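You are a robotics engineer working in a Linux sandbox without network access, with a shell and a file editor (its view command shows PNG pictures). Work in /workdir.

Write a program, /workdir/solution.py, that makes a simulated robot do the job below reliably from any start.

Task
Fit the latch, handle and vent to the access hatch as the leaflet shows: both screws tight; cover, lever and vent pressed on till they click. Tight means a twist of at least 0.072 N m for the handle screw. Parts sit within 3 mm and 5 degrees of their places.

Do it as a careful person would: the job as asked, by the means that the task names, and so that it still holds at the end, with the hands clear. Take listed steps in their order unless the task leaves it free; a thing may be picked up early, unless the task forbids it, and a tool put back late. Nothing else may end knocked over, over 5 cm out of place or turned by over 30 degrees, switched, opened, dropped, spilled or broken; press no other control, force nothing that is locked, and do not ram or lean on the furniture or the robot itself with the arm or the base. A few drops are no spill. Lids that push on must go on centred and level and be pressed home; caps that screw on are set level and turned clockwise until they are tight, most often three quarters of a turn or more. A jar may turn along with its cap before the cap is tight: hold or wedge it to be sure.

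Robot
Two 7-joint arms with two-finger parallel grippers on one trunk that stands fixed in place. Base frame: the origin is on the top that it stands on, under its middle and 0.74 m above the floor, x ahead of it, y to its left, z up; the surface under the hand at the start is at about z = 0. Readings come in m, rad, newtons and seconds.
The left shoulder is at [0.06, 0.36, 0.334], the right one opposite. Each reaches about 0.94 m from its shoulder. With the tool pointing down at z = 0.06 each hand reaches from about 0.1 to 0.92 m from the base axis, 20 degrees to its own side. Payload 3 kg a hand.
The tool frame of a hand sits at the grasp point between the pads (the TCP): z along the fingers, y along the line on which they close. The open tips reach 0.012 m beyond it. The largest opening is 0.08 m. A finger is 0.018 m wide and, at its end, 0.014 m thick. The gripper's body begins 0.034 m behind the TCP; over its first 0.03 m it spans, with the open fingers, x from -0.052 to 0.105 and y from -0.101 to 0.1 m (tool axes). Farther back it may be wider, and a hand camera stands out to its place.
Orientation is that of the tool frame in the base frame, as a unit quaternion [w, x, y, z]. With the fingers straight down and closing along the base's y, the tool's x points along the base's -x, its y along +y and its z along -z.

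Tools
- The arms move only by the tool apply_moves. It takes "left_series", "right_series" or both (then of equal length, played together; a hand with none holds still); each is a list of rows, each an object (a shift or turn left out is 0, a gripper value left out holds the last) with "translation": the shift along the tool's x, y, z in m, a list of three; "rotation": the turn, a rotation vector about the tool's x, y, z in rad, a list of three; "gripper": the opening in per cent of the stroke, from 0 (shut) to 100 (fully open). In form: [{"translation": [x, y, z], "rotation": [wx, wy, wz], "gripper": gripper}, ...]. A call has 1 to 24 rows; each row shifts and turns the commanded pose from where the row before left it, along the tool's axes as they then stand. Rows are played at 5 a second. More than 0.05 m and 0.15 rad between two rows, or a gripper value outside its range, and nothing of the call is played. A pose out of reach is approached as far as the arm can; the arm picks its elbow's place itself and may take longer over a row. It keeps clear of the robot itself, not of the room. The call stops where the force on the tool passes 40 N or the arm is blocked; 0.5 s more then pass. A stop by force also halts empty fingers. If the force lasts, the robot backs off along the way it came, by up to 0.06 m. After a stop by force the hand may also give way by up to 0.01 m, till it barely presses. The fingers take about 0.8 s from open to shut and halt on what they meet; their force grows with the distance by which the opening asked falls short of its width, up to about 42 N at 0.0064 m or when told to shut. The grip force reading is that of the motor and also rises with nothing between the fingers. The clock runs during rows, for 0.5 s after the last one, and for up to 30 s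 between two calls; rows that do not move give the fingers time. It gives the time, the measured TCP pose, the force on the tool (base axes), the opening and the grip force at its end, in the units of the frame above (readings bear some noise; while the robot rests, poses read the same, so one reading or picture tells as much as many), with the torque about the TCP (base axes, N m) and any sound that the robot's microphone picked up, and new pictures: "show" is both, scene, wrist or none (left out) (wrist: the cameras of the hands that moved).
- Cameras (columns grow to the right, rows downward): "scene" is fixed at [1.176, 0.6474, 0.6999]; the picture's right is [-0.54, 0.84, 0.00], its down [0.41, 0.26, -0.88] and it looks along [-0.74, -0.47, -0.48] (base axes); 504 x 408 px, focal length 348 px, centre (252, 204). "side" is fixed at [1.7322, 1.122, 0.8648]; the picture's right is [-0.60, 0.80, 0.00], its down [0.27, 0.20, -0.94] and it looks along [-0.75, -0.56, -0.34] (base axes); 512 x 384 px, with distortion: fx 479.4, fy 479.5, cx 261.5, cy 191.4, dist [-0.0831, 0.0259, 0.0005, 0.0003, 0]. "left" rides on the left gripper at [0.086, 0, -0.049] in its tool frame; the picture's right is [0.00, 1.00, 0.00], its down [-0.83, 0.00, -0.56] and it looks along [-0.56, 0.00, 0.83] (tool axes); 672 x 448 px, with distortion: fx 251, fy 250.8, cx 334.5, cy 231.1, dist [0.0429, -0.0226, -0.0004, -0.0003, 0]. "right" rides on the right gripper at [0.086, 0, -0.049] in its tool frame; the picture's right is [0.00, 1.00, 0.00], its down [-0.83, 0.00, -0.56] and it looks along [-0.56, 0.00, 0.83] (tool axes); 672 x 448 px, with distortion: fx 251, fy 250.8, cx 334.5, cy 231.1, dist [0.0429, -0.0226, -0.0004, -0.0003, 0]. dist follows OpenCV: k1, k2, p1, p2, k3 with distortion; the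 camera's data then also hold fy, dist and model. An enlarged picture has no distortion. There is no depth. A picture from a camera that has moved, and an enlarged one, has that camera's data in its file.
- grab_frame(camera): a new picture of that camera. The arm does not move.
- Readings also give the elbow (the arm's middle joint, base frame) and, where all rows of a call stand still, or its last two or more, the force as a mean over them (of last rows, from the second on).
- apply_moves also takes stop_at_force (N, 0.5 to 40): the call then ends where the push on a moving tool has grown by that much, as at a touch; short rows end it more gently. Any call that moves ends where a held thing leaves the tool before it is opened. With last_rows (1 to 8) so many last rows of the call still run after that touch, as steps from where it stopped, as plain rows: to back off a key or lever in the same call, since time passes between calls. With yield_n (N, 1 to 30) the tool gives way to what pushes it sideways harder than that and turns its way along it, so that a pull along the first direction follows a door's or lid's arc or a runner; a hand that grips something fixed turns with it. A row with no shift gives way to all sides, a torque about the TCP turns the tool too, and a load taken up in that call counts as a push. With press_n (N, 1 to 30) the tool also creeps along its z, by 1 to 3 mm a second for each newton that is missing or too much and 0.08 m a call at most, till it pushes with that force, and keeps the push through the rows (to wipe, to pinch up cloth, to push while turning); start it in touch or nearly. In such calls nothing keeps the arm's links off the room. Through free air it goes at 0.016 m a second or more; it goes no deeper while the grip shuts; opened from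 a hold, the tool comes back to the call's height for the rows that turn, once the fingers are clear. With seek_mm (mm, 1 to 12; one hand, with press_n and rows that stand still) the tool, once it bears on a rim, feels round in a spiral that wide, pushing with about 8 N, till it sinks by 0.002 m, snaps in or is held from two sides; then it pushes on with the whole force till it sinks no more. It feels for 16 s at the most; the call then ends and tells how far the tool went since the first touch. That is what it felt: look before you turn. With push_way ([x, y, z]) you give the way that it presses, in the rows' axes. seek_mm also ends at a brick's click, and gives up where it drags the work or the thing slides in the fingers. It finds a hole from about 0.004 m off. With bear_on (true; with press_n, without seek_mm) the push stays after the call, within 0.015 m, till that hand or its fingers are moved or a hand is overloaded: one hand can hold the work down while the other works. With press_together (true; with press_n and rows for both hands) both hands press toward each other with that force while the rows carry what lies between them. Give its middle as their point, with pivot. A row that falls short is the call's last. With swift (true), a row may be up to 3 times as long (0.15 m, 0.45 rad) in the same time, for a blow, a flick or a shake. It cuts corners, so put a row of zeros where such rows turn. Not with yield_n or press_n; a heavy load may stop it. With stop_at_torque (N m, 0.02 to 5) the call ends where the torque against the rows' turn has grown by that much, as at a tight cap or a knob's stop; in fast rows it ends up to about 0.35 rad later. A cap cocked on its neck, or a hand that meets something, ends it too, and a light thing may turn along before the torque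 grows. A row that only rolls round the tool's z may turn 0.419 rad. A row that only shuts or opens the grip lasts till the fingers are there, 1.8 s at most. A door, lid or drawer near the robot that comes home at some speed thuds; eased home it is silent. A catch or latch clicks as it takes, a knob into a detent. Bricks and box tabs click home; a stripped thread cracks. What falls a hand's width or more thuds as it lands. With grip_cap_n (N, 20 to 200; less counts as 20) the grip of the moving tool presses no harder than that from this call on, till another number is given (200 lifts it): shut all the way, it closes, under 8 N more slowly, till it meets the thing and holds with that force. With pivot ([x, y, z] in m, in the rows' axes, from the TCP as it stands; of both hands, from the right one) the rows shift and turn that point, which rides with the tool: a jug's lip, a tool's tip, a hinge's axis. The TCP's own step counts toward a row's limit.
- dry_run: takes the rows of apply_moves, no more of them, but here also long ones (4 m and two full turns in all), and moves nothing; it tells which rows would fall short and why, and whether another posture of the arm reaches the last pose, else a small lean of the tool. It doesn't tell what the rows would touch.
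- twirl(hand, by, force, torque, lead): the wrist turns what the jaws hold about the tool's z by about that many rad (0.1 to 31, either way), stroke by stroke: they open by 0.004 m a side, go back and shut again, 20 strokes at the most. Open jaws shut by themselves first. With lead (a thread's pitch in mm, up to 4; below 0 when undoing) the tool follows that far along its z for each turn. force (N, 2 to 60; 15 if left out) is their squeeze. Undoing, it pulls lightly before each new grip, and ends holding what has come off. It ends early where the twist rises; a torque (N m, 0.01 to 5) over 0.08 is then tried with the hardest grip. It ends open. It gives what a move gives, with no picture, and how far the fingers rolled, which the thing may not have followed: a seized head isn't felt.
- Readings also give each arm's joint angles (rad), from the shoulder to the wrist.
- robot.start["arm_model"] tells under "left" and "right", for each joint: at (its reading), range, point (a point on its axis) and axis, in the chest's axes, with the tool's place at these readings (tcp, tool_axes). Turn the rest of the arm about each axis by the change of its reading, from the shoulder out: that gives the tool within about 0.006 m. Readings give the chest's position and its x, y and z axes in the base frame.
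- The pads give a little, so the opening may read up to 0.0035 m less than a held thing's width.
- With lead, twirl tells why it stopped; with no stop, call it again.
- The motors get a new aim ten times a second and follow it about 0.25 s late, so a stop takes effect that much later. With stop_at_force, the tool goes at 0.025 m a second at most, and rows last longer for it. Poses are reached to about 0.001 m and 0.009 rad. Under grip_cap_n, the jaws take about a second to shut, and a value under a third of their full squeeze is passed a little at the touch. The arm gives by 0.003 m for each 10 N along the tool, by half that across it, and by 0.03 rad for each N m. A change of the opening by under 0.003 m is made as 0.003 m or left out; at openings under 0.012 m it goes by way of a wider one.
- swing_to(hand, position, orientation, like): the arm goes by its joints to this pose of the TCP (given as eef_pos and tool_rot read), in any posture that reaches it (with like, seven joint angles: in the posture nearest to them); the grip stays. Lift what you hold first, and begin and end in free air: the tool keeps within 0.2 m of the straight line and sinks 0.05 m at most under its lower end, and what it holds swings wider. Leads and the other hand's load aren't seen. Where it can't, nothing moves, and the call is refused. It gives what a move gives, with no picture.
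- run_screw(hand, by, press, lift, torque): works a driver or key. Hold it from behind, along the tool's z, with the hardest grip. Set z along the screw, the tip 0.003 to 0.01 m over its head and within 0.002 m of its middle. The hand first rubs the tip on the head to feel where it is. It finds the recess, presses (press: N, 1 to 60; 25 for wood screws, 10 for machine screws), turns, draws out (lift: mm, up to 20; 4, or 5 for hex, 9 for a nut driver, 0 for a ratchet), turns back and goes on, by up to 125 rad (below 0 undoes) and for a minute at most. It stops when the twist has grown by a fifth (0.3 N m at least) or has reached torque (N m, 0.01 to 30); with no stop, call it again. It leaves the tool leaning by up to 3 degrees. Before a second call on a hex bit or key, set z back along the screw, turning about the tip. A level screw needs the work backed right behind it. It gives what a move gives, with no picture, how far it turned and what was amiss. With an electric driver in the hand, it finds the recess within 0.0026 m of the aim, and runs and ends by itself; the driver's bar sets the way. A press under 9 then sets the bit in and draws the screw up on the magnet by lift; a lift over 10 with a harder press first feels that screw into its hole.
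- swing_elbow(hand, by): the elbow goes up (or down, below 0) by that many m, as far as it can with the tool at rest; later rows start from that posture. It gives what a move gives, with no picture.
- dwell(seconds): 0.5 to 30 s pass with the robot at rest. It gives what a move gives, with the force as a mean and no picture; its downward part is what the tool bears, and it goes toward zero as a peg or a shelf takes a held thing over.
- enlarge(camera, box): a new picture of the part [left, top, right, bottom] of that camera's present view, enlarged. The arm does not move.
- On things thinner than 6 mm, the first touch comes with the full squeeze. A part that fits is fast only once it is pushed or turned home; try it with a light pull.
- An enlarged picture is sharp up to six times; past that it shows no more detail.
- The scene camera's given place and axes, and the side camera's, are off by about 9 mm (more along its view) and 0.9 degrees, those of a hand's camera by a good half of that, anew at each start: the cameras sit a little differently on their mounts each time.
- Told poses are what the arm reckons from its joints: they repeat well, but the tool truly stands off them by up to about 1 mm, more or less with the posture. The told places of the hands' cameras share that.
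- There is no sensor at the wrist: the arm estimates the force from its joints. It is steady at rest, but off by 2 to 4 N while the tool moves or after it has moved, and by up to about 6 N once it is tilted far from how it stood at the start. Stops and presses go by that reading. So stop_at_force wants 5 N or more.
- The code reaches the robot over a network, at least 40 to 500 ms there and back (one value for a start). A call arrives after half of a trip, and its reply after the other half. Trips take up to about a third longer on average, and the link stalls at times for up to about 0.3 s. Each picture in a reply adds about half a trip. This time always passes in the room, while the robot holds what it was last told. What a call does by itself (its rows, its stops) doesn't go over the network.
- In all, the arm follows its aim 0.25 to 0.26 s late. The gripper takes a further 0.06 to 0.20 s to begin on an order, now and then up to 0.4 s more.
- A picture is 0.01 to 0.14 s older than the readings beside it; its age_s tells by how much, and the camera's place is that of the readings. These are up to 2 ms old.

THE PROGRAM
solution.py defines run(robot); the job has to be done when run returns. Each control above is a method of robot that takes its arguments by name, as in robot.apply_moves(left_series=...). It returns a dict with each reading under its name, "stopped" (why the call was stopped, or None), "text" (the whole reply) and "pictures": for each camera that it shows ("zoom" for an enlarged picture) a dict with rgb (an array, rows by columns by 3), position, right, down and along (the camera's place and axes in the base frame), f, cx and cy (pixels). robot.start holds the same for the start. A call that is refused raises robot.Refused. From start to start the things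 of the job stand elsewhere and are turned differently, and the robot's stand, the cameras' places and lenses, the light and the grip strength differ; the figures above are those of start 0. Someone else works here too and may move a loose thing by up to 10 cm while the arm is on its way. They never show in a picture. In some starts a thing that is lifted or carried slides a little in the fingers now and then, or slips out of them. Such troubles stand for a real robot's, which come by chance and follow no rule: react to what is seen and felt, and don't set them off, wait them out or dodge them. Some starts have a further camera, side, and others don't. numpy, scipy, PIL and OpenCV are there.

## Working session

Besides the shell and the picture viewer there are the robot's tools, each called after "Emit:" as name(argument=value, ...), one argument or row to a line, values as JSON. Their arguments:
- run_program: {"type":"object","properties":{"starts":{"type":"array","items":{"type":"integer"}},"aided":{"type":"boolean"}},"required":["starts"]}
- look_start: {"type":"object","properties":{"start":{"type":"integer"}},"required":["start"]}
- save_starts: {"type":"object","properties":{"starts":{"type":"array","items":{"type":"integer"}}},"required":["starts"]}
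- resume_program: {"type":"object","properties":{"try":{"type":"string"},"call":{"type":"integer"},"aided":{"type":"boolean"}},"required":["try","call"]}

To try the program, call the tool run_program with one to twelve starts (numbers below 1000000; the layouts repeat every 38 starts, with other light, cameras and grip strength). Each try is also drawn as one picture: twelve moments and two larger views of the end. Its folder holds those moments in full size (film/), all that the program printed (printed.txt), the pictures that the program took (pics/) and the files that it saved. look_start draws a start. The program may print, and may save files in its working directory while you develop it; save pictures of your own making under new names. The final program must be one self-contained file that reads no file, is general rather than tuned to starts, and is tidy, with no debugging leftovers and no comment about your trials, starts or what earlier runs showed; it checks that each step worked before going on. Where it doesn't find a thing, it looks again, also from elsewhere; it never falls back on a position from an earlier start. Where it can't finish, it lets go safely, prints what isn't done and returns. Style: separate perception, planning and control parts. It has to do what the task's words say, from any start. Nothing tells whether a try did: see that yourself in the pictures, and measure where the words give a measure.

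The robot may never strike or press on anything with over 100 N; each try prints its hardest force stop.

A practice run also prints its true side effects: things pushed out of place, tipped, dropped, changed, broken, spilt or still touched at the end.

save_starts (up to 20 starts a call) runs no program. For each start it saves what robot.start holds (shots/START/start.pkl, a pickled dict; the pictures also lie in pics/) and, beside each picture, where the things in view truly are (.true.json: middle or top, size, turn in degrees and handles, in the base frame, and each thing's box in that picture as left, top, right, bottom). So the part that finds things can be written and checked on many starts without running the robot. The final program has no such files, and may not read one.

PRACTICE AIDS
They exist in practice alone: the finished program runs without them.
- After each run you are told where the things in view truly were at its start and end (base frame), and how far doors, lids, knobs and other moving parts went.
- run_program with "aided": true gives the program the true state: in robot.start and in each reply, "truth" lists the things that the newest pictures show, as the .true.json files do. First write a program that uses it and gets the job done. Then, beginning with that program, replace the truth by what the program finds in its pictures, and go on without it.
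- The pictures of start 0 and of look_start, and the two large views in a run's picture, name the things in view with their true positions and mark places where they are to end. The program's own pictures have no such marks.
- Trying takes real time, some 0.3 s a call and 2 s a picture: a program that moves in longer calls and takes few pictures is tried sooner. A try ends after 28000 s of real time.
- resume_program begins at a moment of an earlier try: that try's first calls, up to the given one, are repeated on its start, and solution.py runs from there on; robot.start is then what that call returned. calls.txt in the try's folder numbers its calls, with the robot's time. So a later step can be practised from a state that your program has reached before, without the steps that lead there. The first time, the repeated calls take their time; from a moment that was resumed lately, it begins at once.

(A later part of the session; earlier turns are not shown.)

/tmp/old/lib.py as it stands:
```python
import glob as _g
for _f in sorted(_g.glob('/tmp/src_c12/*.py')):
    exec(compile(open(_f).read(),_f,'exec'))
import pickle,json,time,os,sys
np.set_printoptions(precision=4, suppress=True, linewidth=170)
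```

```bash
cd /workdir/dev; export OMP_NUM_THREADS=1; (python3 t25.py 3 22 27 34 > o1 2>&1 &); timeout 560 python3 t25.py 25 20 7 15 > o2 2>&1; sleep 20; tail -n 30 o1 o2 | cut -c1-220
```

```text
==> o1 <==
3 park latch [520, 15] HATCH [ 45. 120.] 15 (lat:0/0) spi:45/45 way:first screw HATCH [  0. -30.] 0 (fir:1/1) fir:46/38 (sec:14/14) sec:46/38 (lev:37/52) <30/60> lev:0/0 89s
22 spi:23/23 c6 (fir:16/16) fir:46/38 (sec:7/7) sec:46/38 way:lever [no way 0] FAIL lever **LIFT (lev:7/7) <38/52> lev:7/7 48s
27 spi:22/23 c5 (fir:0/0) fir:46/38 (sec:8/8) sec:46/38 lev:2/7 33s
34 spi:22/23 c5 (fir:1/1) fir:46/38 (sec:1/1) sec:46/38 (lev:14/15) <45/45> lev:0/0 37s

==> o2 <==
25 spi:23/23 c5 (fir:29/29) fir:46/38 (sec:29/29) sec:46/38 (lev:22/7) <30/60> lev:0/0 38s
20 park latch [520, 75] park first screw [535, 225] HATCH [ 0. 90.] 0 spi:23/22 c6 ros:31/30 (fir:0/0) fir:46/38 (sec:0/0) sec:46/38 way:lever [no way 17] FAIL lever **LIFT (lev:17/15) <45/45> lev:0/0 44s
7 spi:23/22 c5 way:cassette HATCH [-0. 45.] 30 cas:30/30 (fir:1/1) fir:46/37 (sec:7/7) sec:46/38 (lev:8/7) <30/60> lev:0/0 66s
15 park latch [520, 45] HATCH [-30.  90.] 30 spi:22/22 c5 ros:44/45 (fir:14/14) fir:46/37 (sec:14/14) sec:46/37 (lev:1/0) <45/45> lev:0/0 48s
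```

```bash
cd /workdir; cat solution.py; cat dev/exp.py; cat dev/lib.py; rm -rf /tmp/src_c17a; cp -r src /tmp/src_c17a
```

```text
import sys
sys.path.insert(0,'/workdir/dev')
exec(open('/workdir/dev/exp.py').read())
from rig import *
def run(robot): go(robot)
import glob as _g
for _f in sorted(_g.glob('/workdir/src/*.py')):
    exec(compile(open(_f).read(),_f,'exec'))
import pickle,json,time,os,sys
np.set_printoptions(precision=4, suppress=True, linewidth=170)
```

Emit:
run_program(
  starts=[269,288,300,291,286,281,289,268,271,279,292,303],
)

```text
start 269: the program ran to its end; ended at 1545 s after 781 calls; force stops 0; side effects: none; picture: runs/039_start269/film.png
truly, at the start (base frame, m): access hatch middle [0.467, 0.084, 0.029], turned 9.0 degrees; tubular latch middle [0.556, 0.259, 0.009], turned -98.0 degrees; square spindle middle [0.211, 0.212, 0.04], turned 180.0 degrees; spring cassette middle [0.437, 0.301, 0.005], turned -27.0 degrees; inner rose plate middle [0.679, 0.074, 0.005], turned -158.0 degrees; handle screw middle [0.37, 0.275, 0.003], turned -154.0 degrees; rose cover middle [0.732, 0.298, 0.008], turned -153.0 degrees; lever handle middle [0.255, 0.245, 0.022], turned -91.0 degrees; round vent middle [0.713, 0.189, 0.011], turned 6.0 degrees; access hatch leaflet middle [0.479, -0.12, 0.203], turned -179.0 degrees; trim sleeve middle [0.88, 0.07, 0.021], turned 180.0 degrees; flow knob middle [0.88, 0.16, 0.013], turned 180.0 degrees; heating manifold leaflet middle [0.472, -0.331, 0.203], turned 0.0 degrees; diverter cartridge middle [0.955, 0.051, 0.034], turned 180.0 degrees; electric cross screwdriver middle [0.243, 0.091, 0.159], turned 180.0 degrees; knob insert middle [0.88, 0.24, 0.008], turned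 180.0 degrees
truly, at the end (base frame, m): access hatch middle [0.495, 0.199, 0.029], turned 23.0 degrees; tubular latch middle [0.578, 0.159, 0.031], turned 23.0 degrees; square spindle middle [0.569, 0.183, 0.054], turned -158.0 degrees; spring cassette middle [0.568, 0.183, 0.045], turned -19.0 degrees; inner rose plate middle [0.568, 0.184, 0.057], turned -158.0 degrees; handle screw middle [0.204, 0.295, 0.003], turned -48.0 degrees; rose cover middle [0.732, 0.298, 0.008], turned -153.0 degrees; lever handle middle [0.255, 0.245, 0.022], turned -91.0 degrees; round vent middle [0.713, 0.189, 0.011], turned 6.0 degrees; electric cross screwdriver middle [0.245, 0.09, 0.159], turned 180.0 degrees; heating manifold leaflet middle [0.472, -0.331, 0.203], turned 0.0 degrees; access hatch leaflet middle [0.479, -0.12, 0.203], turned -179.0 degrees
truly, parts that move: way bar (green end pushed in: it drives in; red: o slides from -5 (shut) to 5 (open) mm: 5 at the start, 5 to 5 on the way, 5 at the end; electric cross screwdriver shaft turns from 0 (shut) to 360 (open) degrees: -0 at the start, -0 to -0 on the way, -0 at the end
T fit the latch: the latch slipped out of the fingers.
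T fit the cassette: the fingers missed the cassette.
T fit the first screw: there is no free way for the arm.
T fit the first screw: the hand can't get at the first screw.
T fit the first screw: there is no free way for the arm.
T fit the first screw: the hand can't get at the first screw.
T fit the first screw: the hand can't get at the first screw.
T fit the first screw: the hand can't get at the first screw.
T fit the first screw: there is no free way for the arm.
T fit the first screw: the hand can't get at the first screw.
T fit the first screw: there is no free way for the arm.
T fit the first screw: the hand can't get at the first screw.
T fit the first screw: the hand can't get at the first screw.
T fit the first screw: the hand can't get at the first screw.
T fit the first screw: there is no free way for the arm.
T fit the first screw: the hand can't get at the first screw.
GAVE UP fit the first screw
END real 2231 calls 773 t 1544.7

start 288: the program ran to its end; ended at 1238 s after 638 calls; force stops 0; side effects: none; picture: runs/039_start288/film.png
truly, at the start (base frame, m): access hatch middle [0.549, 0.153, 0.029], turned 177.0 degrees; tubular latch middle [0.673, 0.341, 0.009], turned 78.0 degrees; square spindle middle [0.261, 0.262, 0.04], turned 180.0 degrees; spring cassette middle [0.523, 0.325, 0.005], turned 61.0 degrees; inner rose plate middle [0.764, 0.116, 0.005], turned 85.0 degrees; handle screw middle [0.505, 0.285, 0.003], turned 64.0 degrees; handle screw middle [0.227, 0.304, 0.003], turned 138.0 degrees; rose cover middle [0.445, 0.36, 0.008], turned -155.0 degrees; lever handle middle [0.197, 0.186, 0.01], turned -157.0 degrees; round vent middle [0.777, 0.232, 0.011], turned -8.0 degrees; access hatch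 leaflet middle [0.528, -0.064, 0.203], turned 180.0 degrees; heating manifold leaflet middle [0.522, -0.281, 0.203], turned 0.0 degrees; electric cross screwdriver middle [0.293, 0.141, 0.159], turned 180.0 degrees; way bar (green end pushed in: it drives in; red: o middle [0.293, 0.146, 0.108], slid to 0.005 (shut -0.005, open 0.005); electric cross screwdriver shaft middle [0.293, 0.14, 0.055], turned to -0.0 degrees (shut 0.0, open 360.0); trim sleeve middle [0.93, 0.12, 0.021], turned 180.0 degrees
truly, at the end (base frame, m): access hatch middle [0.55, 0.153, 0.029], turned 177.0 degrees; tubular latch middle [0.492, 0.225, 0.031], turned 177.0 degrees; square spindle middle [0.491, 0.199, 0.054], turned 177.0 degrees; spring cassette middle [0.491, 0.198, 0.045], turned 43.0 degrees; inner rose plate middle [0.49, 0.198, 0.056], turned 176.0 degrees; rose cover middle [0.49, 0.198, 0.062], turned 176.0 degrees; lever handle middle [0.486, 0.147, 0.091], turned 176.0 degrees; round vent middle [0.611, 0.132, 0.053], turned -25.0 degrees; access hatch leaflet middle [0.528, -0.064, 0.203], turned 180.0 degrees; trim sleeve middle [0.93, 0.12, 0.021], turned 180.0 degrees; flow knob middle [0.93, 0.21, 0.013], turned 180.0 degrees; electric cross screwdriver middle [0.293, 0.141, 0.159], turned -180.0 degrees; knob insert middle [0.93, 0.29, 0.008], turned 180.0 degrees; diverter cartridge middle [1.005, 0.101, 0.034], turned 180.0 degrees; retaining nut middle [1.005, 0.175, 0.007], turned 180.0 degrees; heating manifold leaflet middle [0.522, -0.281, 0.203], turned 0.0 degrees
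truly, parts that move: way bar (green end pushed in: it drives in; red: o slides from -5 (shut) to 5 (open) mm: 5 at the start, 5 to 5 on the way, 5 at the end; electric cross screwdriver shaft turns from 0 (shut) to 360 (open) degrees: -0 at the start, -4646.3 to -0 on the way, -4646.3 at the end
T fit the first screw: the arm did not get to where it was sent.
T fit the first screw: the hand can't get at the first screw.
END real 1982 calls 623 t 1237.7

start 300: the program ran to its end; ended at 783 s after 477 calls; force stops 0; side effects: none; picture: runs/039_start300/film.png
truly, at the start (base frame, m): access hatch middle [0.544, 0.105, 0.029], turned 180.0 degrees; tubular latch middle [0.566, 0.264, 0.009], turned 106.0 degrees; square spindle middle [0.261, 0.212, 0.04], turned 180.0 degrees; spring cassette middle [0.772, 0.139, 0.005], turned 17.0 degrees; inner rose plate middle [0.763, 0.068, 0.005], turned -81.0 degrees; handle screw middle [0.492, 0.272, 0.003], turned 2.0 degrees; handle screw middle [0.45, 0.286, 0.003], turned -158.0 degrees; rose cover middle [0.67, 0.298, 0.008], turned 175.0 degrees; lever handle middle [0.199, 0.27, 0.01], turned -161.0 degrees; round vent middle [0.764, 0.303, 0.011], turned -34.0 degrees; access hatch leaflet middle [0.528, -0.114, 0.203], turned 180.0 degrees; electric cross screwdriver middle [0.293, 0.091, 0.159], turned 180.0 degrees; way bar (green end pushed in: it drives in; red: o middle [0.293, 0.096, 0.108], slid to 0.005 (shut -0.005, open 0.005); heating manifold leaflet middle [0.522, -0.331, 0.203], turned 0.0 degrees; electric cross screwdriver shaft middle [0.293, 0.09, 0.055], turned to -0.0 degrees (shut 0.0, open 360.0)
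truly, at the end (base frame, m): access hatch middle [0.544, 0.106, 0.029], turned 179.0 degrees; tubular latch middle [0.484, 0.176, 0.031], turned 179.0 degrees; square spindle middle [0.484, 0.15, 0.054], turned 179.0 degrees; spring cassette middle [0.484, 0.15, 0.045], turned 21.0 degrees; inner rose plate middle [0.483, 0.149, 0.056], turned -1.0 degrees; rose cover middle [0.483, 0.149, 0.062], turned 179.0 degrees; lever handle middle [0.481, 0.098, 0.091], turned 178.0 degrees; round vent middle [0.606, 0.087, 0.053], turned -65.0 degrees; access hatch leaflet middle [0.528, -0.114, 0.203], turned 180.0 degrees; electric cross screwdriver middle [0.291, 0.092, 0.159], turned 180.0 degrees; trim sleeve middle [0.93, 0.07, 0.021], turned -180.0 degrees; flow knob middle [0.93, 0.16, 0.013], turned 180.0 degrees; knob insert middle [0.93, 0.24, 0.008], turned -180.0 degrees; diverter cartridge middle [1.005, 0.051, 0.034], turned -180.0 degrees; retaining nut middle [1.005, 0.125, 0.007], turned -180.0 degrees; heating manifold leaflet middle [0.522, -0.331, 0.203], turned 0.0 degrees
truly, parts that move: way bar (green end pushed in: it drives in; red: o slides from -5 (shut) to 5 (open) mm: 5 at the start, 5 to 5 on the way, 5 at the end; electric cross screwdriver shaft turns from 0 (shut) to 360 (open) degrees: -0 at the start, -4581.4 to -0 on the way, -4581.4 at the end
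END real 1135 calls 472 t 783.0

start 291: the program ran to its end; ended at 1147 s after 734 calls; force stops 0; side effects: none; picture: runs/039_start291/film.png
truly, at the start (base frame, m): access hatch middle [0.528, 0.11, 0.029], turned -180.0 degrees; tubular latch middle [0.511, 0.276, 0.009], turned -178.0 degrees; square spindle middle [0.261, 0.212, 0.04], turned 180.0 degrees; spring cassette middle [0.59, 0.317, 0.005], turned -68.0 degrees; inner rose plate middle [0.754, 0.109, 0.005], turned -26.0 degrees; handle screw middle [0.31, 0.159, 0.003], turned 99.0 degrees; handle screw middle [0.257, 0.157, 0.003], turned 162.0 degrees; rose cover middle [0.702, 0.269, 0.008], turned 1.0 degrees; lever handle middle [0.351, 0.302, 0.024], turned -90.0 degrees; round vent middle [0.817, 0.281, 0.011], turned 43.0 degrees; access hatch leaflet middle [0.528, -0.114, 0.203], turned 180.0 degrees; heating manifold leaflet middle [0.522, -0.331, 0.203], turned 0.0 degrees; electric cross screwdriver middle [0.293, 0.091, 0.159], turned 180.0 degrees; way bar (green end pushed in: it drives in; red: o middle [0.293, 0.096, 0.108], slid to 0.005 (shut -0.005, open 0.005); trim sleeve middle [0.93, 0.07, 0.021], turned -180.0 degrees; electric cross screwdriver shaft middle [0.293, 0.09, 0.055], turned to -0.0 degrees (shut 0.0, open 360.0)
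truly, at the end (base frame, m): access hatch middle [0.528, 0.111, 0.029], turned 180.0 degrees; tubular latch middle [0.466, 0.181, 0.031], turned -179.0 degrees; square spindle middle [0.466, 0.155, 0.054], turned -179.0 degrees; spring cassette middle [0.466, 0.155, 0.045], turned -90.0 degrees; inner rose plate middle [0.466, 0.155, 0.056], turned 0.0 degrees; rose cover middle [0.466, 0.154, 0.062], turned 0.0 degrees; lever handle middle [0.465, 0.103, 0.091], turned 178.0 degrees; round vent middle [0.59, 0.094, 0.053], turned 44.0 degrees; access hatch leaflet middle [0.528, -0.114, 0.203], turned 180.0 degrees; electric cross screwdriver middle [0.293, 0.092, 0.159], turned -180.0 degrees; trim sleeve middle [0.93, 0.07, 0.021], turned -180.0 degrees; flow knob middle [0.93, 0.16, 0.013], turned 180.0 degrees; knob insert middle [0.93, 0.24, 0.008], turned -180.0 degrees; heating manifold leaflet middle [0.522, -0.331, 0.203], turned 0.0 degrees; diverter cartridge middle [1.005, 0.051, 0.034], turned -180.0 degrees; retaining nut middle [1.005, 0.125, 0.007], turned -180.0 degrees
truly, parts that move: way bar (green end pushed in: it drives in; red: o slides from -5 (shut) to 5 (open) mm: 5 at the start, 5 to 5 on the way, 5 at the end; electric cross screwdriver shaft turns from 0 (shut) to 360 (open) degrees: -0 at the start, -4548.8 to -0 on the way, -4548.8 at the end
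T fit the cassette: the cassette is 0.0 mm beside its seat, 5.9 mm out of it and 14 degr
T fit the cassette: the cassette is 0.5 mm beside its seat, 5.7 mm out of it and 17 degr
T fit the second screw: the hand can't get at the second screw.
END real 1789 calls 724 t 1146.6

start 286: the program ran to its end; ended at 1148 s after 825 calls; force stops 0; side effects: none; picture: runs/039_start286/film.png
truly, at the start (base frame, m): access hatch middle [0.522, 0.101, 0.029], turned 101.0 degrees; tubular latch middle [0.604, 0.315, 0.009], turned -15.0 degrees; square spindle middle [0.261, 0.262, 0.04], turned 180.0 degrees; spring cassette middle [0.806, 0.122, 0.005], turned 29.0 degrees; inner rose plate middle [0.699, 0.087, 0.005], turned 74.0 degrees; handle screw middle [0.446, 0.332, 0.003], turned 86.0 degrees; handle screw middle [0.53, 0.288, 0.003], turned 107.0 degrees; rose cover middle [0.73, 0.293, 0.008], turned 89.0 degrees; lever handle middle [0.241, 0.347, 0.01], turned 25.0 degrees; round vent middle [0.702, 0.188, 0.011], turned 72.0 degrees; access hatch leaflet middle [0.525, -0.068, 0.203], turned -179.0 degrees; electric cross screwdriver middle [0.293, 0.141, 0.159], turned 180.0 degrees; way bar (green end pushed in: it drives in; red: o middle [0.293, 0.146, 0.108], slid to 0.005 (shut -0.005, open 0.005); electric cross screwdriver shaft middle [0.293, 0.14, 0.055], turned to -0.0 degrees (shut 0.0, open 360.0); heating manifold leaflet middle [0.522, -0.281, 0.203], turned 0.0 degrees
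truly, at the end (base frame, m): access hatch middle [0.521, 0.185, 0.029], turned 102.0 degrees; tubular latch middle [0.576, 0.26, 0.031], turned 101.0 degrees; square spindle middle [0.55, 0.255, 0.054], turned 103.0 degrees; spring cassette middle [0.55, 0.255, 0.045], turned 42.0 degrees; inner rose plate middle [0.55, 0.255, 0.056], turned 102.0 degrees; rose cover middle [0.549, 0.255, 0.062], turned 102.0 degrees; lever handle middle [0.5, 0.243, 0.091], turned 103.0 degrees; round vent middle [0.517, 0.121, 0.053], turned 100.0 degrees; access hatch leaflet middle [0.525, -0.068, 0.203], turned -179.0 degrees; electric cross screwdriver middle [0.293, 0.141, 0.159], turned -180.0 degrees; heating manifold leaflet middle [0.522, -0.281, 0.203], turned 0.0 degrees; trim sleeve middle [0.93, 0.12, 0.021], turned -180.0 degrees; flow knob middle [0.93, 0.21, 0.013], turned 180.0 degrees
truly, parts that move: way bar (green end pushed in: it drives in; red: o slides from -5 (shut) to 5 (open) mm: 5 at the start, 5 to 5 on the way, 5 at the end; electric cross screwdriver shaft turns from 0 (shut) to 360 (open) degrees: -0 at the start, -4601.4 to -0 on the way, -4601.4 at the end
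T fit the latch: the fingers met something on their way to the latch.
T fit the cassette: the cassette is 0.4 mm beside its seat, 7.0 mm out of it and 15 degr
T fit the rose plate: the rose plate does not go into its seat.
T fit the rose plate: the rose plate does not go into its seat.
END real 1767 calls 822 t 1147.7

start 281: the program ran to its end; ended at 1283 s after 700 calls; force stops 0; side effects: none; picture: runs/039_start281/film.png
truly, at the start (base frame, m): access hatch middle [0.548, 0.092, 0.029], turned 12.0 degrees; tubular latch middle [0.463, 0.286, 0.009], turned 5.0 degrees; square spindle middle [0.261, 0.212, 0.04], turned 180.0 degrees; spring cassette middle [0.625, 0.286, 0.005], turned -151.0 degrees; inner rose plate middle [0.781, 0.052, 0.005], turned -30.0 degrees; rose cover middle [0.75, 0.204, 0.008], turned 161.0 degrees; lever handle middle [0.357, 0.273, 0.01], turned -174.0 degrees; round vent middle [0.771, 0.309, 0.011], turned -2.0 degrees; access hatch leaflet middle [0.528, -0.114, 0.203], turned 180.0 degrees; electric cross screwdriver middle [0.293, 0.091, 0.159], turned 180.0 degrees; heating manifold leaflet middle [0.522, -0.331, 0.203], turned 0.0 degrees; trim sleeve middle [0.93, 0.07, 0.021], turned -180.0 degrees
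truly, at the end (base frame, m): access hatch middle [0.574, 0.154, 0.029], turned 39.0 degrees; tubular latch middle [0.665, 0.139, 0.031], turned 39.0 degrees; square spindle middle [0.649, 0.159, 0.054], turned 129.0 degrees; spring cassette middle [0.648, 0.159, 0.045], turned -172.0 degrees; inner rose plate middle [0.649, 0.16, 0.056], turned -141.0 degrees; rose cover middle [0.649, 0.16, 0.062], turned 129.0 degrees; lever handle middle [0.617, 0.2, 0.091], turned 39.0 degrees; round vent middle [0.515, 0.129, 0.053], turned -24.0 degrees; electric cross screwdriver middle [0.29, 0.091, 0.159], turned -180.0 degrees; access hatch leaflet middle [0.528, -0.114, 0.203], turned 180.0 degrees; heating manifold leaflet middle [0.522, -0.331, 0.203], turned 0.0 degrees; flow knob middle [0.93, 0.16, 0.013], turned 180.0 degrees; trim sleeve middle [0.93, 0.07, 0.021], turned -180.0 degrees
truly, parts that move: way bar (green end pushed in: it drives in; red: o slides from -5 (shut) to 5 (open) mm: 5 at the start, 5 to 5 on the way, 5 at the end; electric cross screwdriver shaft turns from 0 (shut) to 360 (open) degrees: -0 at the start, -4659.3 to -0 on the way, -4659.3 at the end
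T fit the latch: the fingers met something on their way to the latch.
T fit the lever: the lever is not at its seat.
T fit the lever: the rose cover is not where it was.
END real 1763 calls 688 t 1282.7

start 289: the program ran to its end; ended at 1121 s after 669 calls; force stops 0; side effects: none; picture: runs/039_start289/film.png
truly, at the start (base frame, m): access hatch middle [0.506, 0.084, 0.029], turned 10.0 degrees; tubular latch middle [0.628, 0.258, 0.009], turned -86.0 degrees; square spindle middle [0.261, 0.212, 0.04], turned 180.0 degrees; spring cassette middle [0.664, 0.327, 0.005], turned 166.0 degrees; inner rose plate middle [0.72, 0.076, 0.005], turned 135.0 degrees; handle screw middle [0.546, 0.222, 0.003], turned 61.0 degrees; handle screw middle [0.405, 0.249, 0.003], turned -172.0 degrees; rose cover middle [0.47, 0.276, 0.008], turned 29.0 degrees; lever handle middle [0.253, 0.285, 0.018], turned -109.0 degrees; round vent middle [0.769, 0.19, 0.011], turned -126.0 degrees; access hatch leaflet middle [0.528, -0.114, 0.203], turned 180.0 degrees; electric cross screwdriver middle [0.293, 0.091, 0.159], turned 180.0 degrees; way bar (green end pushed in: it drives in; red: o middle [0.293, 0.096, 0.108], slid to 0.005 (shut -0.005, open 0.005); heating manifold leaflet middle [0.522, -0.331, 0.203], turned 0.0 degrees; electric cross screwdriver shaft middle [0.293, 0.09, 0.055], turned to -0.0 degrees (shut 0.0, open 360.0)
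truly, at the end (base frame, m): access hatch middle [0.533, 0.155, 0.029], turned 38.0 degrees; tubular latch middle [0.625, 0.138, 0.031], turned 38.0 degrees; square spindle middle [0.609, 0.159, 0.054], turned 129.0 degrees; spring cassette middle [0.609, 0.159, 0.045], turned 128.0 degrees; inner rose plate middle [0.607, 0.16, 0.056], turned 38.0 degrees; rose cover middle [0.608, 0.16, 0.062], turned -52.0 degrees; lever handle middle [0.577, 0.2, 0.091], turned 37.0 degrees; round vent middle [0.473, 0.131, 0.053], turned -147.0 degrees; electric cross screwdriver middle [0.292, 0.091, 0.159], turned 180.0 degrees; access hatch leaflet middle [0.528, -0.114, 0.203], turned 180.0 degrees; heating manifold leaflet middle [0.522, -0.331, 0.203], turned 0.0 degrees
truly, parts that move: way bar (green end pushed in: it drives in; red: o slides from -5 (shut) to 5 (open) mm: 5 at the start, 5 to 5 on the way, 5 at the end; electric cross screwdriver shaft turns from 0 (shut) to 360 (open) degrees: -0 at the start, -4639.1 to -0 on the way, -4639.1 at the end
T fit the latch: the fingers missed the second screw.
T fit the lever: there is no free way for the arm.
T fit the lever: the lever slipped out of the fingers.
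END real 1613 calls 668 t 1120.9

start 268: the program ran to its end; ended at 1120 s after 654 calls; force stops 0; side effects: none; picture: runs/039_start268/film.png
truly, at the start (base frame, m): access hatch middle [0.513, 0.138, 0.029], turned 7.0 degrees; tubular latch middle [0.562, 0.313, 0.009], turned 3.0 degrees; square spindle middle [0.261, 0.262, 0.04], turned 180.0 degrees; spring cassette middle [0.501, 0.302, 0.005], turned -83.0 degrees; inner rose plate middle [0.717, 0.165, 0.005], turned -79.0 degrees; handle screw middle [0.489, 0.346, 0.003], turned 150.0 degrees; handle screw middle [0.47, 0.379, 0.003], turned 112.0 degrees; rose cover middle [0.668, 0.331, 0.008], turned -156.0 degrees; lever handle middle [0.243, 0.213, 0.01], turned 165.0 degrees; round vent middle [0.774, 0.292, 0.011], turned 23.0 degrees; access hatch leaflet middle [0.528, -0.064, 0.203], turned 180.0 degrees; electric cross screwdriver middle [0.293, 0.141, 0.159], turned 180.0 degrees; way bar (green end pushed in: it drives in; red: o middle [0.293, 0.146, 0.108], slid to 0.005 (shut -0.005, open 0.005); electric cross screwdriver shaft middle [0.293, 0.14, 0.055], turned to -0.0 degrees (shut 0.0, open 360.0); heating manifold leaflet middle [0.522, -0.281, 0.203], turned 0.0 degrees
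truly, at the end (base frame, m): access hatch middle [0.527, 0.193, 0.029], turned 79.0 degrees; tubular latch middle [0.608, 0.241, 0.031], turned 79.0 degrees; square spindle middle [0.582, 0.246, 0.054], turned -99.0 degrees; spring cassette middle [0.582, 0.247, 0.045], turned -28.0 degrees; inner rose plate middle [0.58, 0.246, 0.056], turned -101.0 degrees; rose cover middle [0.581, 0.246, 0.062], turned 169.0 degrees; lever handle middle [0.531, 0.257, 0.091], turned 78.0 degrees; round vent middle [0.499, 0.136, 0.053], turned 11.0 degrees; access hatch leaflet middle [0.528, -0.064, 0.203], turned 180.0 degrees; electric cross screwdriver middle [0.293, 0.141, 0.159], turned -180.0 degrees; heating manifold leaflet middle [0.522, -0.281, 0.203], turned 0.0 degrees; trim sleeve middle [0.93, 0.12, 0.021], turned 180.0 degrees
truly, parts that move: way bar (green end pushed in: it drives in; red: o slides from -5 (shut) to 5 (open) mm: 5 at the start, 5 to 5 on the way, 5 at the end; electric cross screwdriver shaft turns from 0 (shut) to 360 (open) degrees: -0 at the start, -4777 to -0 on the way, -4777 at the end
T fit the first screw: the screw slipped out of the fingers.
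T tighten the screws: a screw is not tight.
END real 1682 calls 649 t 1119.8

start 271: the program ran to its end; ended at 1040 s after 539 calls; force stops 1, the hardest at 40 N; side effects: none; picture: runs/039_start271/film.png
truly, at the start (base frame, m): access hatch middle [0.559, 0.108, 0.029], turned -178.0 degrees; tubular latch middle [0.619, 0.274, 0.009], turned 59.0 degrees; square spindle middle [0.311, 0.212, 0.04], turned 180.0 degrees; spring cassette middle [0.759, 0.111, 0.005], turned 63.0 degrees; inner rose plate middle [0.515, 0.29, 0.005], turned 136.0 degrees; handle screw middle [0.362, 0.166, 0.003], turned 113.0 degrees; handle screw middle [0.301, 0.339, 0.003], turned 66.0 degrees; rose cover middle [0.821, 0.209, 0.008], turned 37.0 degrees; lever handle middle [0.405, 0.284, 0.023], turned -90.0 degrees; round vent middle [0.796, 0.033, 0.011], turned 83.0 degrees; electric cross screwdriver middle [0.343, 0.091, 0.159], turned 180.0 degrees; access hatch leaflet middle [0.578, -0.114, 0.203], turned 180.0 degrees; way bar (green end pushed in: it drives in; red: o middle [0.343, 0.096, 0.108], slid to 0.005 (shut -0.005, open 0.005); heating manifold leaflet middle [0.572, -0.331, 0.203], turned 0.0 degrees
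truly, at the end (base frame, m): access hatch middle [0.613, 0.148, 0.029], turned -176.0 degrees; tubular latch middle [0.548, 0.212, 0.031], turned -176.0 degrees; square spindle middle [0.55, 0.187, 0.054], turned -86.0 degrees; spring cassette middle [0.549, 0.187, 0.045], turned 37.0 degrees; inner rose plate middle [0.548, 0.187, 0.056], turned 4.0 degrees; rose cover middle [0.549, 0.186, 0.062], turned 4.0 degrees; lever handle middle [0.552, 0.135, 0.091], turned -176.0 degrees; round vent middle [0.676, 0.134, 0.053], turned 41.0 degrees; access hatch leaflet middle [0.578, -0.114, 0.203], turned 180.0 degrees; flow knob middle [0.98, 0.16, 0.013], turned 180.0 degrees; trim sleeve middle [0.98, 0.07, 0.021], turned -180.0 degrees; electric cross screwdriver middle [0.345, 0.092, 0.159], turned 180.0 degrees; way bar (green end pushed in: it drives in; red: o middle [0.344, 0.096, 0.108], slid to 0.005 (shut -0.005, open 0.005); knob insert middle [0.98, 0.24, 0.008], turned -180.0 degrees; retaining nut middle [1.055, 0.125, 0.007], turned -180.0 degrees; diverter cartridge middle [1.055, 0.051, 0.034], turned -180.0 degrees
truly, parts that move: way bar (green end pushed in: it drives in; red: o slides from -5 (shut) to 5 (open) mm: 5 at the start, 5 to 5 on the way, 5 at the end; electric cross screwdriver shaft turns from 0 (shut) to 360 (open) degrees: -0 at the start, -4631.6 to -0 on the way, -4631.6 at the end
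T fit the first screw: the fingers missed the first screw.
END real 1450 calls 537 t 1039.0

start 279: the program ran to its end; ended at 874 s after 538 calls; force stops 0; side effects: none; picture: runs/039_start279/film.png
truly, at the start (base frame, m): access hatch middle [0.6, 0.125, 0.029], turned -178.0 degrees; tubular latch middle [0.665, 0.296, 0.009], turned 180.0 degrees; square spindle middle [0.311, 0.212, 0.04], turned 180.0 degrees; spring cassette middle [0.539, 0.31, 0.005], turned -159.0 degrees; inner rose plate middle [0.787, 0.109, 0.005], turned 69.0 degrees; handle screw middle [0.404, 0.168, 0.003], turned 37.0 degrees; handle screw middle [0.323, 0.156, 0.003], turned -130.0 degrees; rose cover middle [0.76, 0.295, 0.008], turned -177.0 degrees; lever handle middle [0.276, 0.322, 0.01], turned -155.0 degrees; round vent middle [0.788, 0.201, 0.011], turned -19.0 degrees; access hatch leaflet middle [0.578, -0.114, 0.203], turned 180.0 degrees; electric cross screwdriver middle [0.343, 0.091, 0.159], turned 180.0 degrees; way bar (green end pushed in: it drives in; red: o middle [0.343, 0.096, 0.108], slid to 0.005 (shut -0.005, open 0.005); heating manifold leaflet middle [0.572, -0.331, 0.203], turned 0.0 degrees; electric cross screwdriver shaft middle [0.343, 0.09, 0.055], turned to -0.0 degrees (shut 0.0, open 360.0)
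truly, at the end (base frame, m): access hatch middle [0.625, 0.112, 0.029], turned -179.0 degrees; tubular latch middle [0.562, 0.179, 0.031], turned -179.0 degrees; square spindle middle [0.562, 0.152, 0.054], turned -89.0 degrees; spring cassette middle [0.562, 0.153, 0.045], turned -149.0 degrees; inner rose plate middle [0.562, 0.153, 0.056], turned -179.0 degrees; rose cover middle [0.562, 0.153, 0.062], turned -179.0 degrees; lever handle middle [0.563, 0.102, 0.091], turned -179.0 degrees; round vent middle [0.688, 0.096, 0.053], turned -33.0 degrees; access hatch leaflet middle [0.578, -0.114, 0.203], turned 180.0 degrees; trim sleeve middle [0.98, 0.07, 0.021], turned 180.0 degrees; flow knob middle [0.98, 0.16, 0.013], turned 180.0 degrees; electric cross screwdriver middle [0.345, 0.09, 0.159], turned 180.0 degrees; knob insert middle [0.98, 0.24, 0.008], turned 180.0 degrees; diverter cartridge middle [1.055, 0.051, 0.034], turned 180.0 degrees; retaining nut middle [1.055, 0.125, 0.007], turned 180.0 degrees; heating manifold leaflet middle [0.572, -0.331, 0.203], turned 0.0 degrees
truly, parts that move: way bar (green end pushed in: it drives in; red: o slides from -5 (shut) to 5 (open) mm: 5 at the start, 5 to 5 on the way, 5 at the end; electric cross screwdriver shaft turns from 0 (shut) to 360 (open) degrees: -0 at the start, -4673.7 to -0 on the way, -4673.7 at the end
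T fit the rose plate: the plate slipped out of the fingers.
T fit the rose plate: the plate slipped out of the fingers.
END real 1264 calls 533 t 874.0

start 292: the program ran to its end; ended at 989 s after 612 calls; force stops 0; side effects: none; picture: runs/039_start292/film.png
truly, at the start (base frame, m): access hatch middle [0.549, 0.111, 0.029], turned -179.0 degrees; tubular latch middle [0.474, 0.32, 0.009], turned -146.0 degrees; square spindle middle [0.261, 0.212, 0.04], turned 180.0 degrees; spring cassette middle [0.816, 0.333, 0.005], turned -106.0 degrees; inner rose plate middle [0.736, 0.166, 0.005], turned 89.0 degrees; handle screw middle [0.577, 0.299, 0.003], turned 67.0 degrees; handle screw middle [0.375, 0.125, 0.003], turned 91.0 degrees; rose cover middle [0.653, 0.276, 0.008], turned 172.0 degrees; lever handle middle [0.283, 0.252, 0.012], turned -95.0 degrees; round vent middle [0.779, 0.261, 0.011], turned -169.0 degrees; access hatch leaflet middle [0.528, -0.114, 0.203], turned 180.0 degrees; heating manifold leaflet middle [0.522, -0.331, 0.203], turned 0.0 degrees; electric cross screwdriver middle [0.293, 0.091, 0.159], turned 180.0 degrees; electric cross screwdriver shaft middle [0.293, 0.09, 0.055], turned to -0.0 degrees (shut 0.0, open 360.0)
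truly, at the end (base frame, m): access hatch middle [0.591, 0.109, 0.029], turned -178.0 degrees; tubular latch middle [0.527, 0.178, 0.031], turned -178.0 degrees; square spindle middle [0.527, 0.151, 0.054], turned -178.0 degrees; spring cassette middle [0.527, 0.151, 0.045], turned -148.0 degrees; inner rose plate middle [0.528, 0.15, 0.056], turned 2.0 degrees; rose cover middle [0.528, 0.15, 0.062], turned -178.0 degrees; lever handle middle [0.53, 0.099, 0.091], turned -178.0 degrees; round vent middle [0.654, 0.093, 0.053], turned 175.0 degrees; electric cross screwdriver middle [0.291, 0.089, 0.159], turned 180.0 degrees; way bar (green end pushed in: it drives in; red: o middle [0.292, 0.095, 0.109], slid to 0.005 (shut -0.005, open 0.005); electric cross screwdriver shaft middle [0.293, 0.09, 0.055], turned to -4669.2 degrees (shut 0.0, open 360.0); access hatch leaflet middle [0.528, -0.114, 0.203], turned 180.0 degrees
truly, parts that move: electric cross screwdriver shaft turns from 0 (shut) to 360 (open) degrees: -0 at the start, -4669.2 to -0 on the way, -4669.2 at the end; way bar (green end pushed in: it drives in; red: o slides from -5 (shut) to 5 (open) mm: 5 at the start, 5 to 5 on the way, 5 at the end
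T fit the latch: the latch is not where it was.
T fit the lever: the arm did not get to where it was sent.
T fit the lever: the fingers met something on their way to the lever.
END real 1574 calls 602 t 988.9

start 303: the program ran to its end; ended at 996 s after 595 calls; force stops 0; side effects: none; picture: runs/039_start303/film.png
truly, at the start (base frame, m): access hatch middle [0.528, 0.16, 0.029], turned -180.0 degrees; tubular latch middle [0.562, 0.325, 0.009], turned -90.0 degrees; square spindle middle [0.261, 0.262, 0.04], turned 180.0 degrees; spring cassette middle [0.715, 0.057, 0.005], turned 56.0 degrees; inner rose plate middle [0.752, 0.203, 0.005], turned 47.0 degrees; handle screw middle [0.631, 0.353, 0.003], turned 40.0 degrees; handle screw middle [0.447, 0.312, 0.003], turned 153.0 degrees; rose cover middle [0.693, 0.335, 0.008], turned -169.0 degrees; lever handle middle [0.349, 0.289, 0.016], turned -83.0 degrees; round vent middle [0.784, 0.318, 0.011], turned -30.0 degrees; access hatch leaflet middle [0.528, -0.064, 0.203], turned 180.0 degrees; electric cross screwdriver middle [0.293, 0.141, 0.159], turned 180.0 degrees; heating manifold leaflet middle [0.522, -0.281, 0.203], turned 0.0 degrees; way bar (green end pushed in: it drives in; red: o middle [0.293, 0.146, 0.108], slid to 0.005 (shut -0.005, open 0.005); electric cross screwdriver shaft middle [0.293, 0.14, 0.055], turned to -0.0 degrees (shut 0.0, open 360.0)
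truly, at the end (base frame, m): access hatch middle [0.498, 0.161, 0.029], turned 180.0 degrees; tubular latch middle [0.437, 0.231, 0.031], turned 180.0 degrees; square spindle middle [0.436, 0.205, 0.054], turned -175.0 degrees; spring cassette middle [0.437, 0.205, 0.045], turned -17.0 degrees; inner rose plate middle [0.436, 0.204, 0.056], turned -1.0 degrees; handle screw middle [0.455, 0.204, 0.052], turned -68.0 degrees; rose cover middle [0.436, 0.204, 0.062], turned 180.0 degrees; lever handle middle [0.436, 0.153, 0.091], turned -180.0 degrees; round vent middle [0.559, 0.143, 0.053], turned -49.0 degrees; access hatch leaflet middle [0.528, -0.064, 0.203], turned 180.0 degrees; electric cross screwdriver middle [0.291, 0.142, 0.159], turned -180.0 degrees; trim sleeve middle [0.93, 0.12, 0.021], turned -180.0 degrees; flow knob middle [0.93, 0.21, 0.013], turned 180.0 degrees; knob insert middle [0.93, 0.29, 0.008], turned -180.0 degrees; heating manifold leaflet middle [0.522, -0.281, 0.203], turned 0.0 degrees
truly, parts that move: way bar (green end pushed in: it drives in; red: o slides from -5 (shut) to 5 (open) mm: 5 at the start, 5 to 5 on the way, 5 at the end; electric cross screwdriver shaft turns from 0 (shut) to 360 (open) degrees: -0 at the start, -4605.1 to -0 on the way, -4605.1 at the end
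END real 1466 calls 593 t 995.4
```

```bash
cd /workdir; for d in runs/039_*; do echo "$d $(grep -c 'leant' $d/log.txt) $(grep -c 'force on the tool passed' $d/log.txt) $(grep -c BUG $d/log.txt) vent-meas:$(sed -n '/STEP 10/,$p' $d/log.txt | grep -c 'REPLY.*touch')"; done; sed -n '/STEP 5/,$p' runs/039_start269/log.txt | cut -c1-170 | head -70
```

```text
runs/039_start268 0 0 0 vent-meas:1
runs/039_start269 0 0 0 vent-meas:0
runs/039_start271 0 1 0 vent-meas:2
runs/039_start279 0 0 0 vent-meas:1
runs/039_start281 0 0 0 vent-meas:1
runs/039_start286 0 0 0 vent-meas:1
runs/039_start288 0 0 0 vent-meas:1
runs/039_start289 0 0 0 vent-meas:1
runs/039_start291 0 0 0 vent-meas:2
runs/039_start292 0 0 0 vent-meas:2
runs/039_start300 0 0 0 vent-meas:1
runs/039_start303 0 0 0 vent-meas:2
STEP 5 fit the first screw real 831
  #352 t678 85 confirm screw s0.79 sh1.00 d [0.3 0.6 0.1][0.1 0.1 1.7]
  #352 t678 TAKE first screw lean 14 open 17  tcp [8.9 0.0 5.1]
Trouble while trying to fit the first screw: there is no free way for the arm.
  #358 t698 86 locate_hatch hatch s0.94 sh0.82 d [0.8 -0.2 0.0][-0.0 -0.0 0.1]
  #363 t709 87 confirm screw s0.82 sh1.00 d [-0.2 -0.3 0.1][0.0 0.0 -0.0]
  #363 t709 MAKEWAY first screw False
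Trouble while trying to fit the first screw: the hand can't get at the first screw.
  #368 t725 88 locate_hatch hatch s0.89 sh0.86 d [-0.2 -0.0 0.0][-0.0 0.0 -0.1]
  #394 t762 89 review screw s0.68 sh1.00 d [0.1 -0.6 -0.0][0.0 0.0 -0.3]
  #394 t762 90 review screw s0.66 sh1.00 d [-0.3 -0.5 -0.1][-0.0 0.0 0.5]
  #394 t762 91 review cover s0.83 sh1.00 d [-0.0 -0.4 0.0][-0.1 0.1 -0.1]
  #394 t762 92 review lever s0.76 sh1.00 d [0.3 -0.1 0.1][-0.0 -0.1 0.3]
  #394 t762 93 review vent s0.94 sh1.00 d [-0.0 0.0 0.1][-0.0 -0.0 -0.5]
  #394 t762 REST left None
  #412 t794 CALIB right [0.1 -2.7 -6.9][0.1 0.1 -0.4]
  #417 t802 94 take_driver driver s0.89 sh0.77 d [-0.0 1.2 -0.0][-0.3 0.2 80.0]
  #417 t802 TAKE driver lean 0 open 62  tcp [0.0 0.0 195.0]
  #420 t806 95 glance driver s0.95 sh0.90 d [0.0 -0.3 0.1][0.0 0.0 0.1]
  #425 t816 96 measure_load driver s0.89 sh0.93 d [-0.2 0.3 -0.2][-0.1 -0.2 -0.0]
  #425 t816 97 measure_load driver s0.89 sh0.93 d [-0.0 0.0 -3.0][-0.0 0.0 -0.1]
  #425 t816 gap 42.1
  #425 t816 REST right driver
REFUSED swing_to {'hand': '', 'position': [0.214, 0.266, 0.088], 'orientation': [-0.087, 0.553, 0.827, 0.058], 'like': [0.052, 0.227, 0.787, 2.785, 2.6, -0.455, -2.958]} 
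REFUSED swing_to {'hand': '', 'position': [0.219, 0.293, 0.083], 'orientation': [-0.099, 0.195, 0.975, 0.023], 'like': [-0.464, 0.314, 1.034, 2.791, 2.576, -0.457, -2.419
REFUSED swing_to {'hand': '', 'position': [0.225, 0.303, 0.084], 'orientation': [-0.101, 0.001, 0.995, 0.002], 'like': [-0.723, 0.357, 1.158, 2.795, 2.564, -0.458, -2.149
  #433 t837 REPLY  left hand out of reach, approached as far as the arm can: row 4 (row 4: the arm would meet the robot's body; short by 0.003 m and 0.087 rad) z 85.2 F [
REFUSED swing_to {'hand': '', 'position': [0.219, 0.293, 0.083], 'orientation': [-0.099, 0.195, 0.975, 0.023], 'like': [-0.464, 0.314, 1.034, 2.791, 2.576, -0.457, -2.419
REFUSED swing_to {'hand': '', 'position': [0.221, 0.3, 0.083], 'orientation': [-0.104, 0.08, 0.991, 0.012], 'like': [-0.662, 0.374, 1.165, 2.806, 2.501, -0.475, -2.177]} 
  #434 t839 REPLY  left hand out of reach, approached as far as the arm can: row 2 (row 2: the arm would meet the robot's body; short by 0.004 m and 0.122 rad) z 85.2 F [
  #436 t840 98 confirm screw s0.75 sh1.00 d [0.2 0.4 0.1][0.1 0.1 -0.0]
  #436 t840 TAKE first screw lean 14 open 17  tcp [8.9 0.0 5.1]
Trouble while trying to fit the first screw: there is no free way for the arm.
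  #442 t861 99 locate_hatch hatch s0.94 sh0.81 d [0.0 -0.0 0.0][-0.0 -0.0 -0.0]
  #447 t870 100 confirm screw s0.83 sh1.00 d [-0.1 -0.1 0.1][0.1 0.1 0.1]
  #447 t870 MAKEWAY first screw False
Trouble while trying to fit the first screw: the hand can't get at the first screw.
  #453 t888 101 locate_hatch hatch s0.94 sh0.81 d [-0.1 0.2 0.0][-0.0 -0.0 0.0]
  #481 t934 102 review screw s0.70 sh1.00 d [-0.1 -0.9 -0.0][-0.0 -0.0 -1.3]
  #481 t934 103 review screw s0.65 sh1.00 d [-0.4 -0.6 -0.1][0.0 0.0 0.6]
  #481 t934 104 review cover s0.75 sh1.00 d [0.5 -0.1 0.1][0.0 0.0 -0.3]
  #481 t934 105 review lever s0.70 sh1.00 d [0.4 0.1 0.0][-0.0 -0.3 0.3]
  #481 t934 106 review vent s0.94 sh1.00 d [0.3 -0.0 0.0][-0.1 0.0 -0.6]
  #481 t934 REST left None
  #483 t940 107 measure_load driver s0.86 sh0.93 d [0.0 -0.3 0.1][0.2 0.0 -0.1]
  #483 t940 108 measure_load driver s0.86 sh0.93 d [-0.0 -0.0 -2.9][0.0 0.0 0.0]
REFUSED swing_to {'hand': '', 'position': [0.266, 0.152, 0.452], 'orientation': [0.01, 0.99, 0.068, -0.123], 'like': [-0.134, 0.79, 1.753, 1.647, -0.529, 1.669, -1.638]} 
  #489 t952 109 measure_load driver s0.90 sh0.93 d [-0.0 0.0 -0.0][0.0 0.0 -0.0]
  #489 t952 110 measure_load driver s0.81 sh0.93 d [-2.1 -0.0 -0.0][0.0 -1.0 -0.0]
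  #491 t958 LETGO driver lean 0 F [-1.1 -1.4 -2.8] at [275.0 -1.2 6.5][-0.3 0.0 157.3]
  #499 t968 111 confirm screw s0.87 sh0.88 d [-0.3 -0.2 0.0][-0.1 -0.1 -0.3]
  #499 t968 MAKEWAY first screw False
Trouble while trying to fit the first screw: the hand can't get at the first screw.
  #503 t979 112 locate_hatch hatch s0.90 sh0.84 d [-0.1 -0.1 -0.0][0.0 0.0 -0.1]
  #503 t979 REST right None
  #509 t993 113 take_driver driver s0.94 sh0.77 d [-0.1 1.5 -0.0][-0.4 0.6 80.0]
  #509 t993 TAKE driver lean 1 open 62  tcp [0.0 0.0 195.0]
  #512 t997 114 glance driver s0.96 sh0.91 d [0.1 -0.5 0.3][0.0 0.0 0.1]
  #517 t1008 115 measure_load driver s0.95 sh0.92 d [0.1 0.3 -0.4][-0.1 0.0 -0.0]
  #517 t1008 116 measure_load driver s0.82 sh0.93 d [-1.8 -0.0 -0.4][0.0 -1.0 0.1]
  #517 t1008 gap 42.1
  #517 t1008 REST left driver
  #523 t1020 117 confirm screw s0.85 sh0.94 d [0.4 -0.2 0.1][0.1 0.1 0.1]
  #523 t1020 MAKEWAY first screw False
Trouble while trying to fit the first screw: the hand can't get at the first screw.
  #527 t1032 118 locate_hatch hatch s0.87 sh0.84 d [0.2 -0.2 0.0][-0.0 0.0 -0.0]
  #552 t1071 119 review screw s0.68 sh1.00 d [-0.3 -0.1 0.0][0.0 0.0 -1.2]
  #552 t1071 120 review screw s0.60 sh1.00 d [-0.7 -0.7 -0.1][0.0 0.1 -1.1]
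  #552 t1071 121 review cover s0.79 sh1.00 d [0.2 -0.2 -0.0][0.0 -0.1 -0.1]
  #552 t1071 122 review lever s0.67 sh0.99 d [0.2 -0.1 0.0][-0.3 -0.3 1.3]
```

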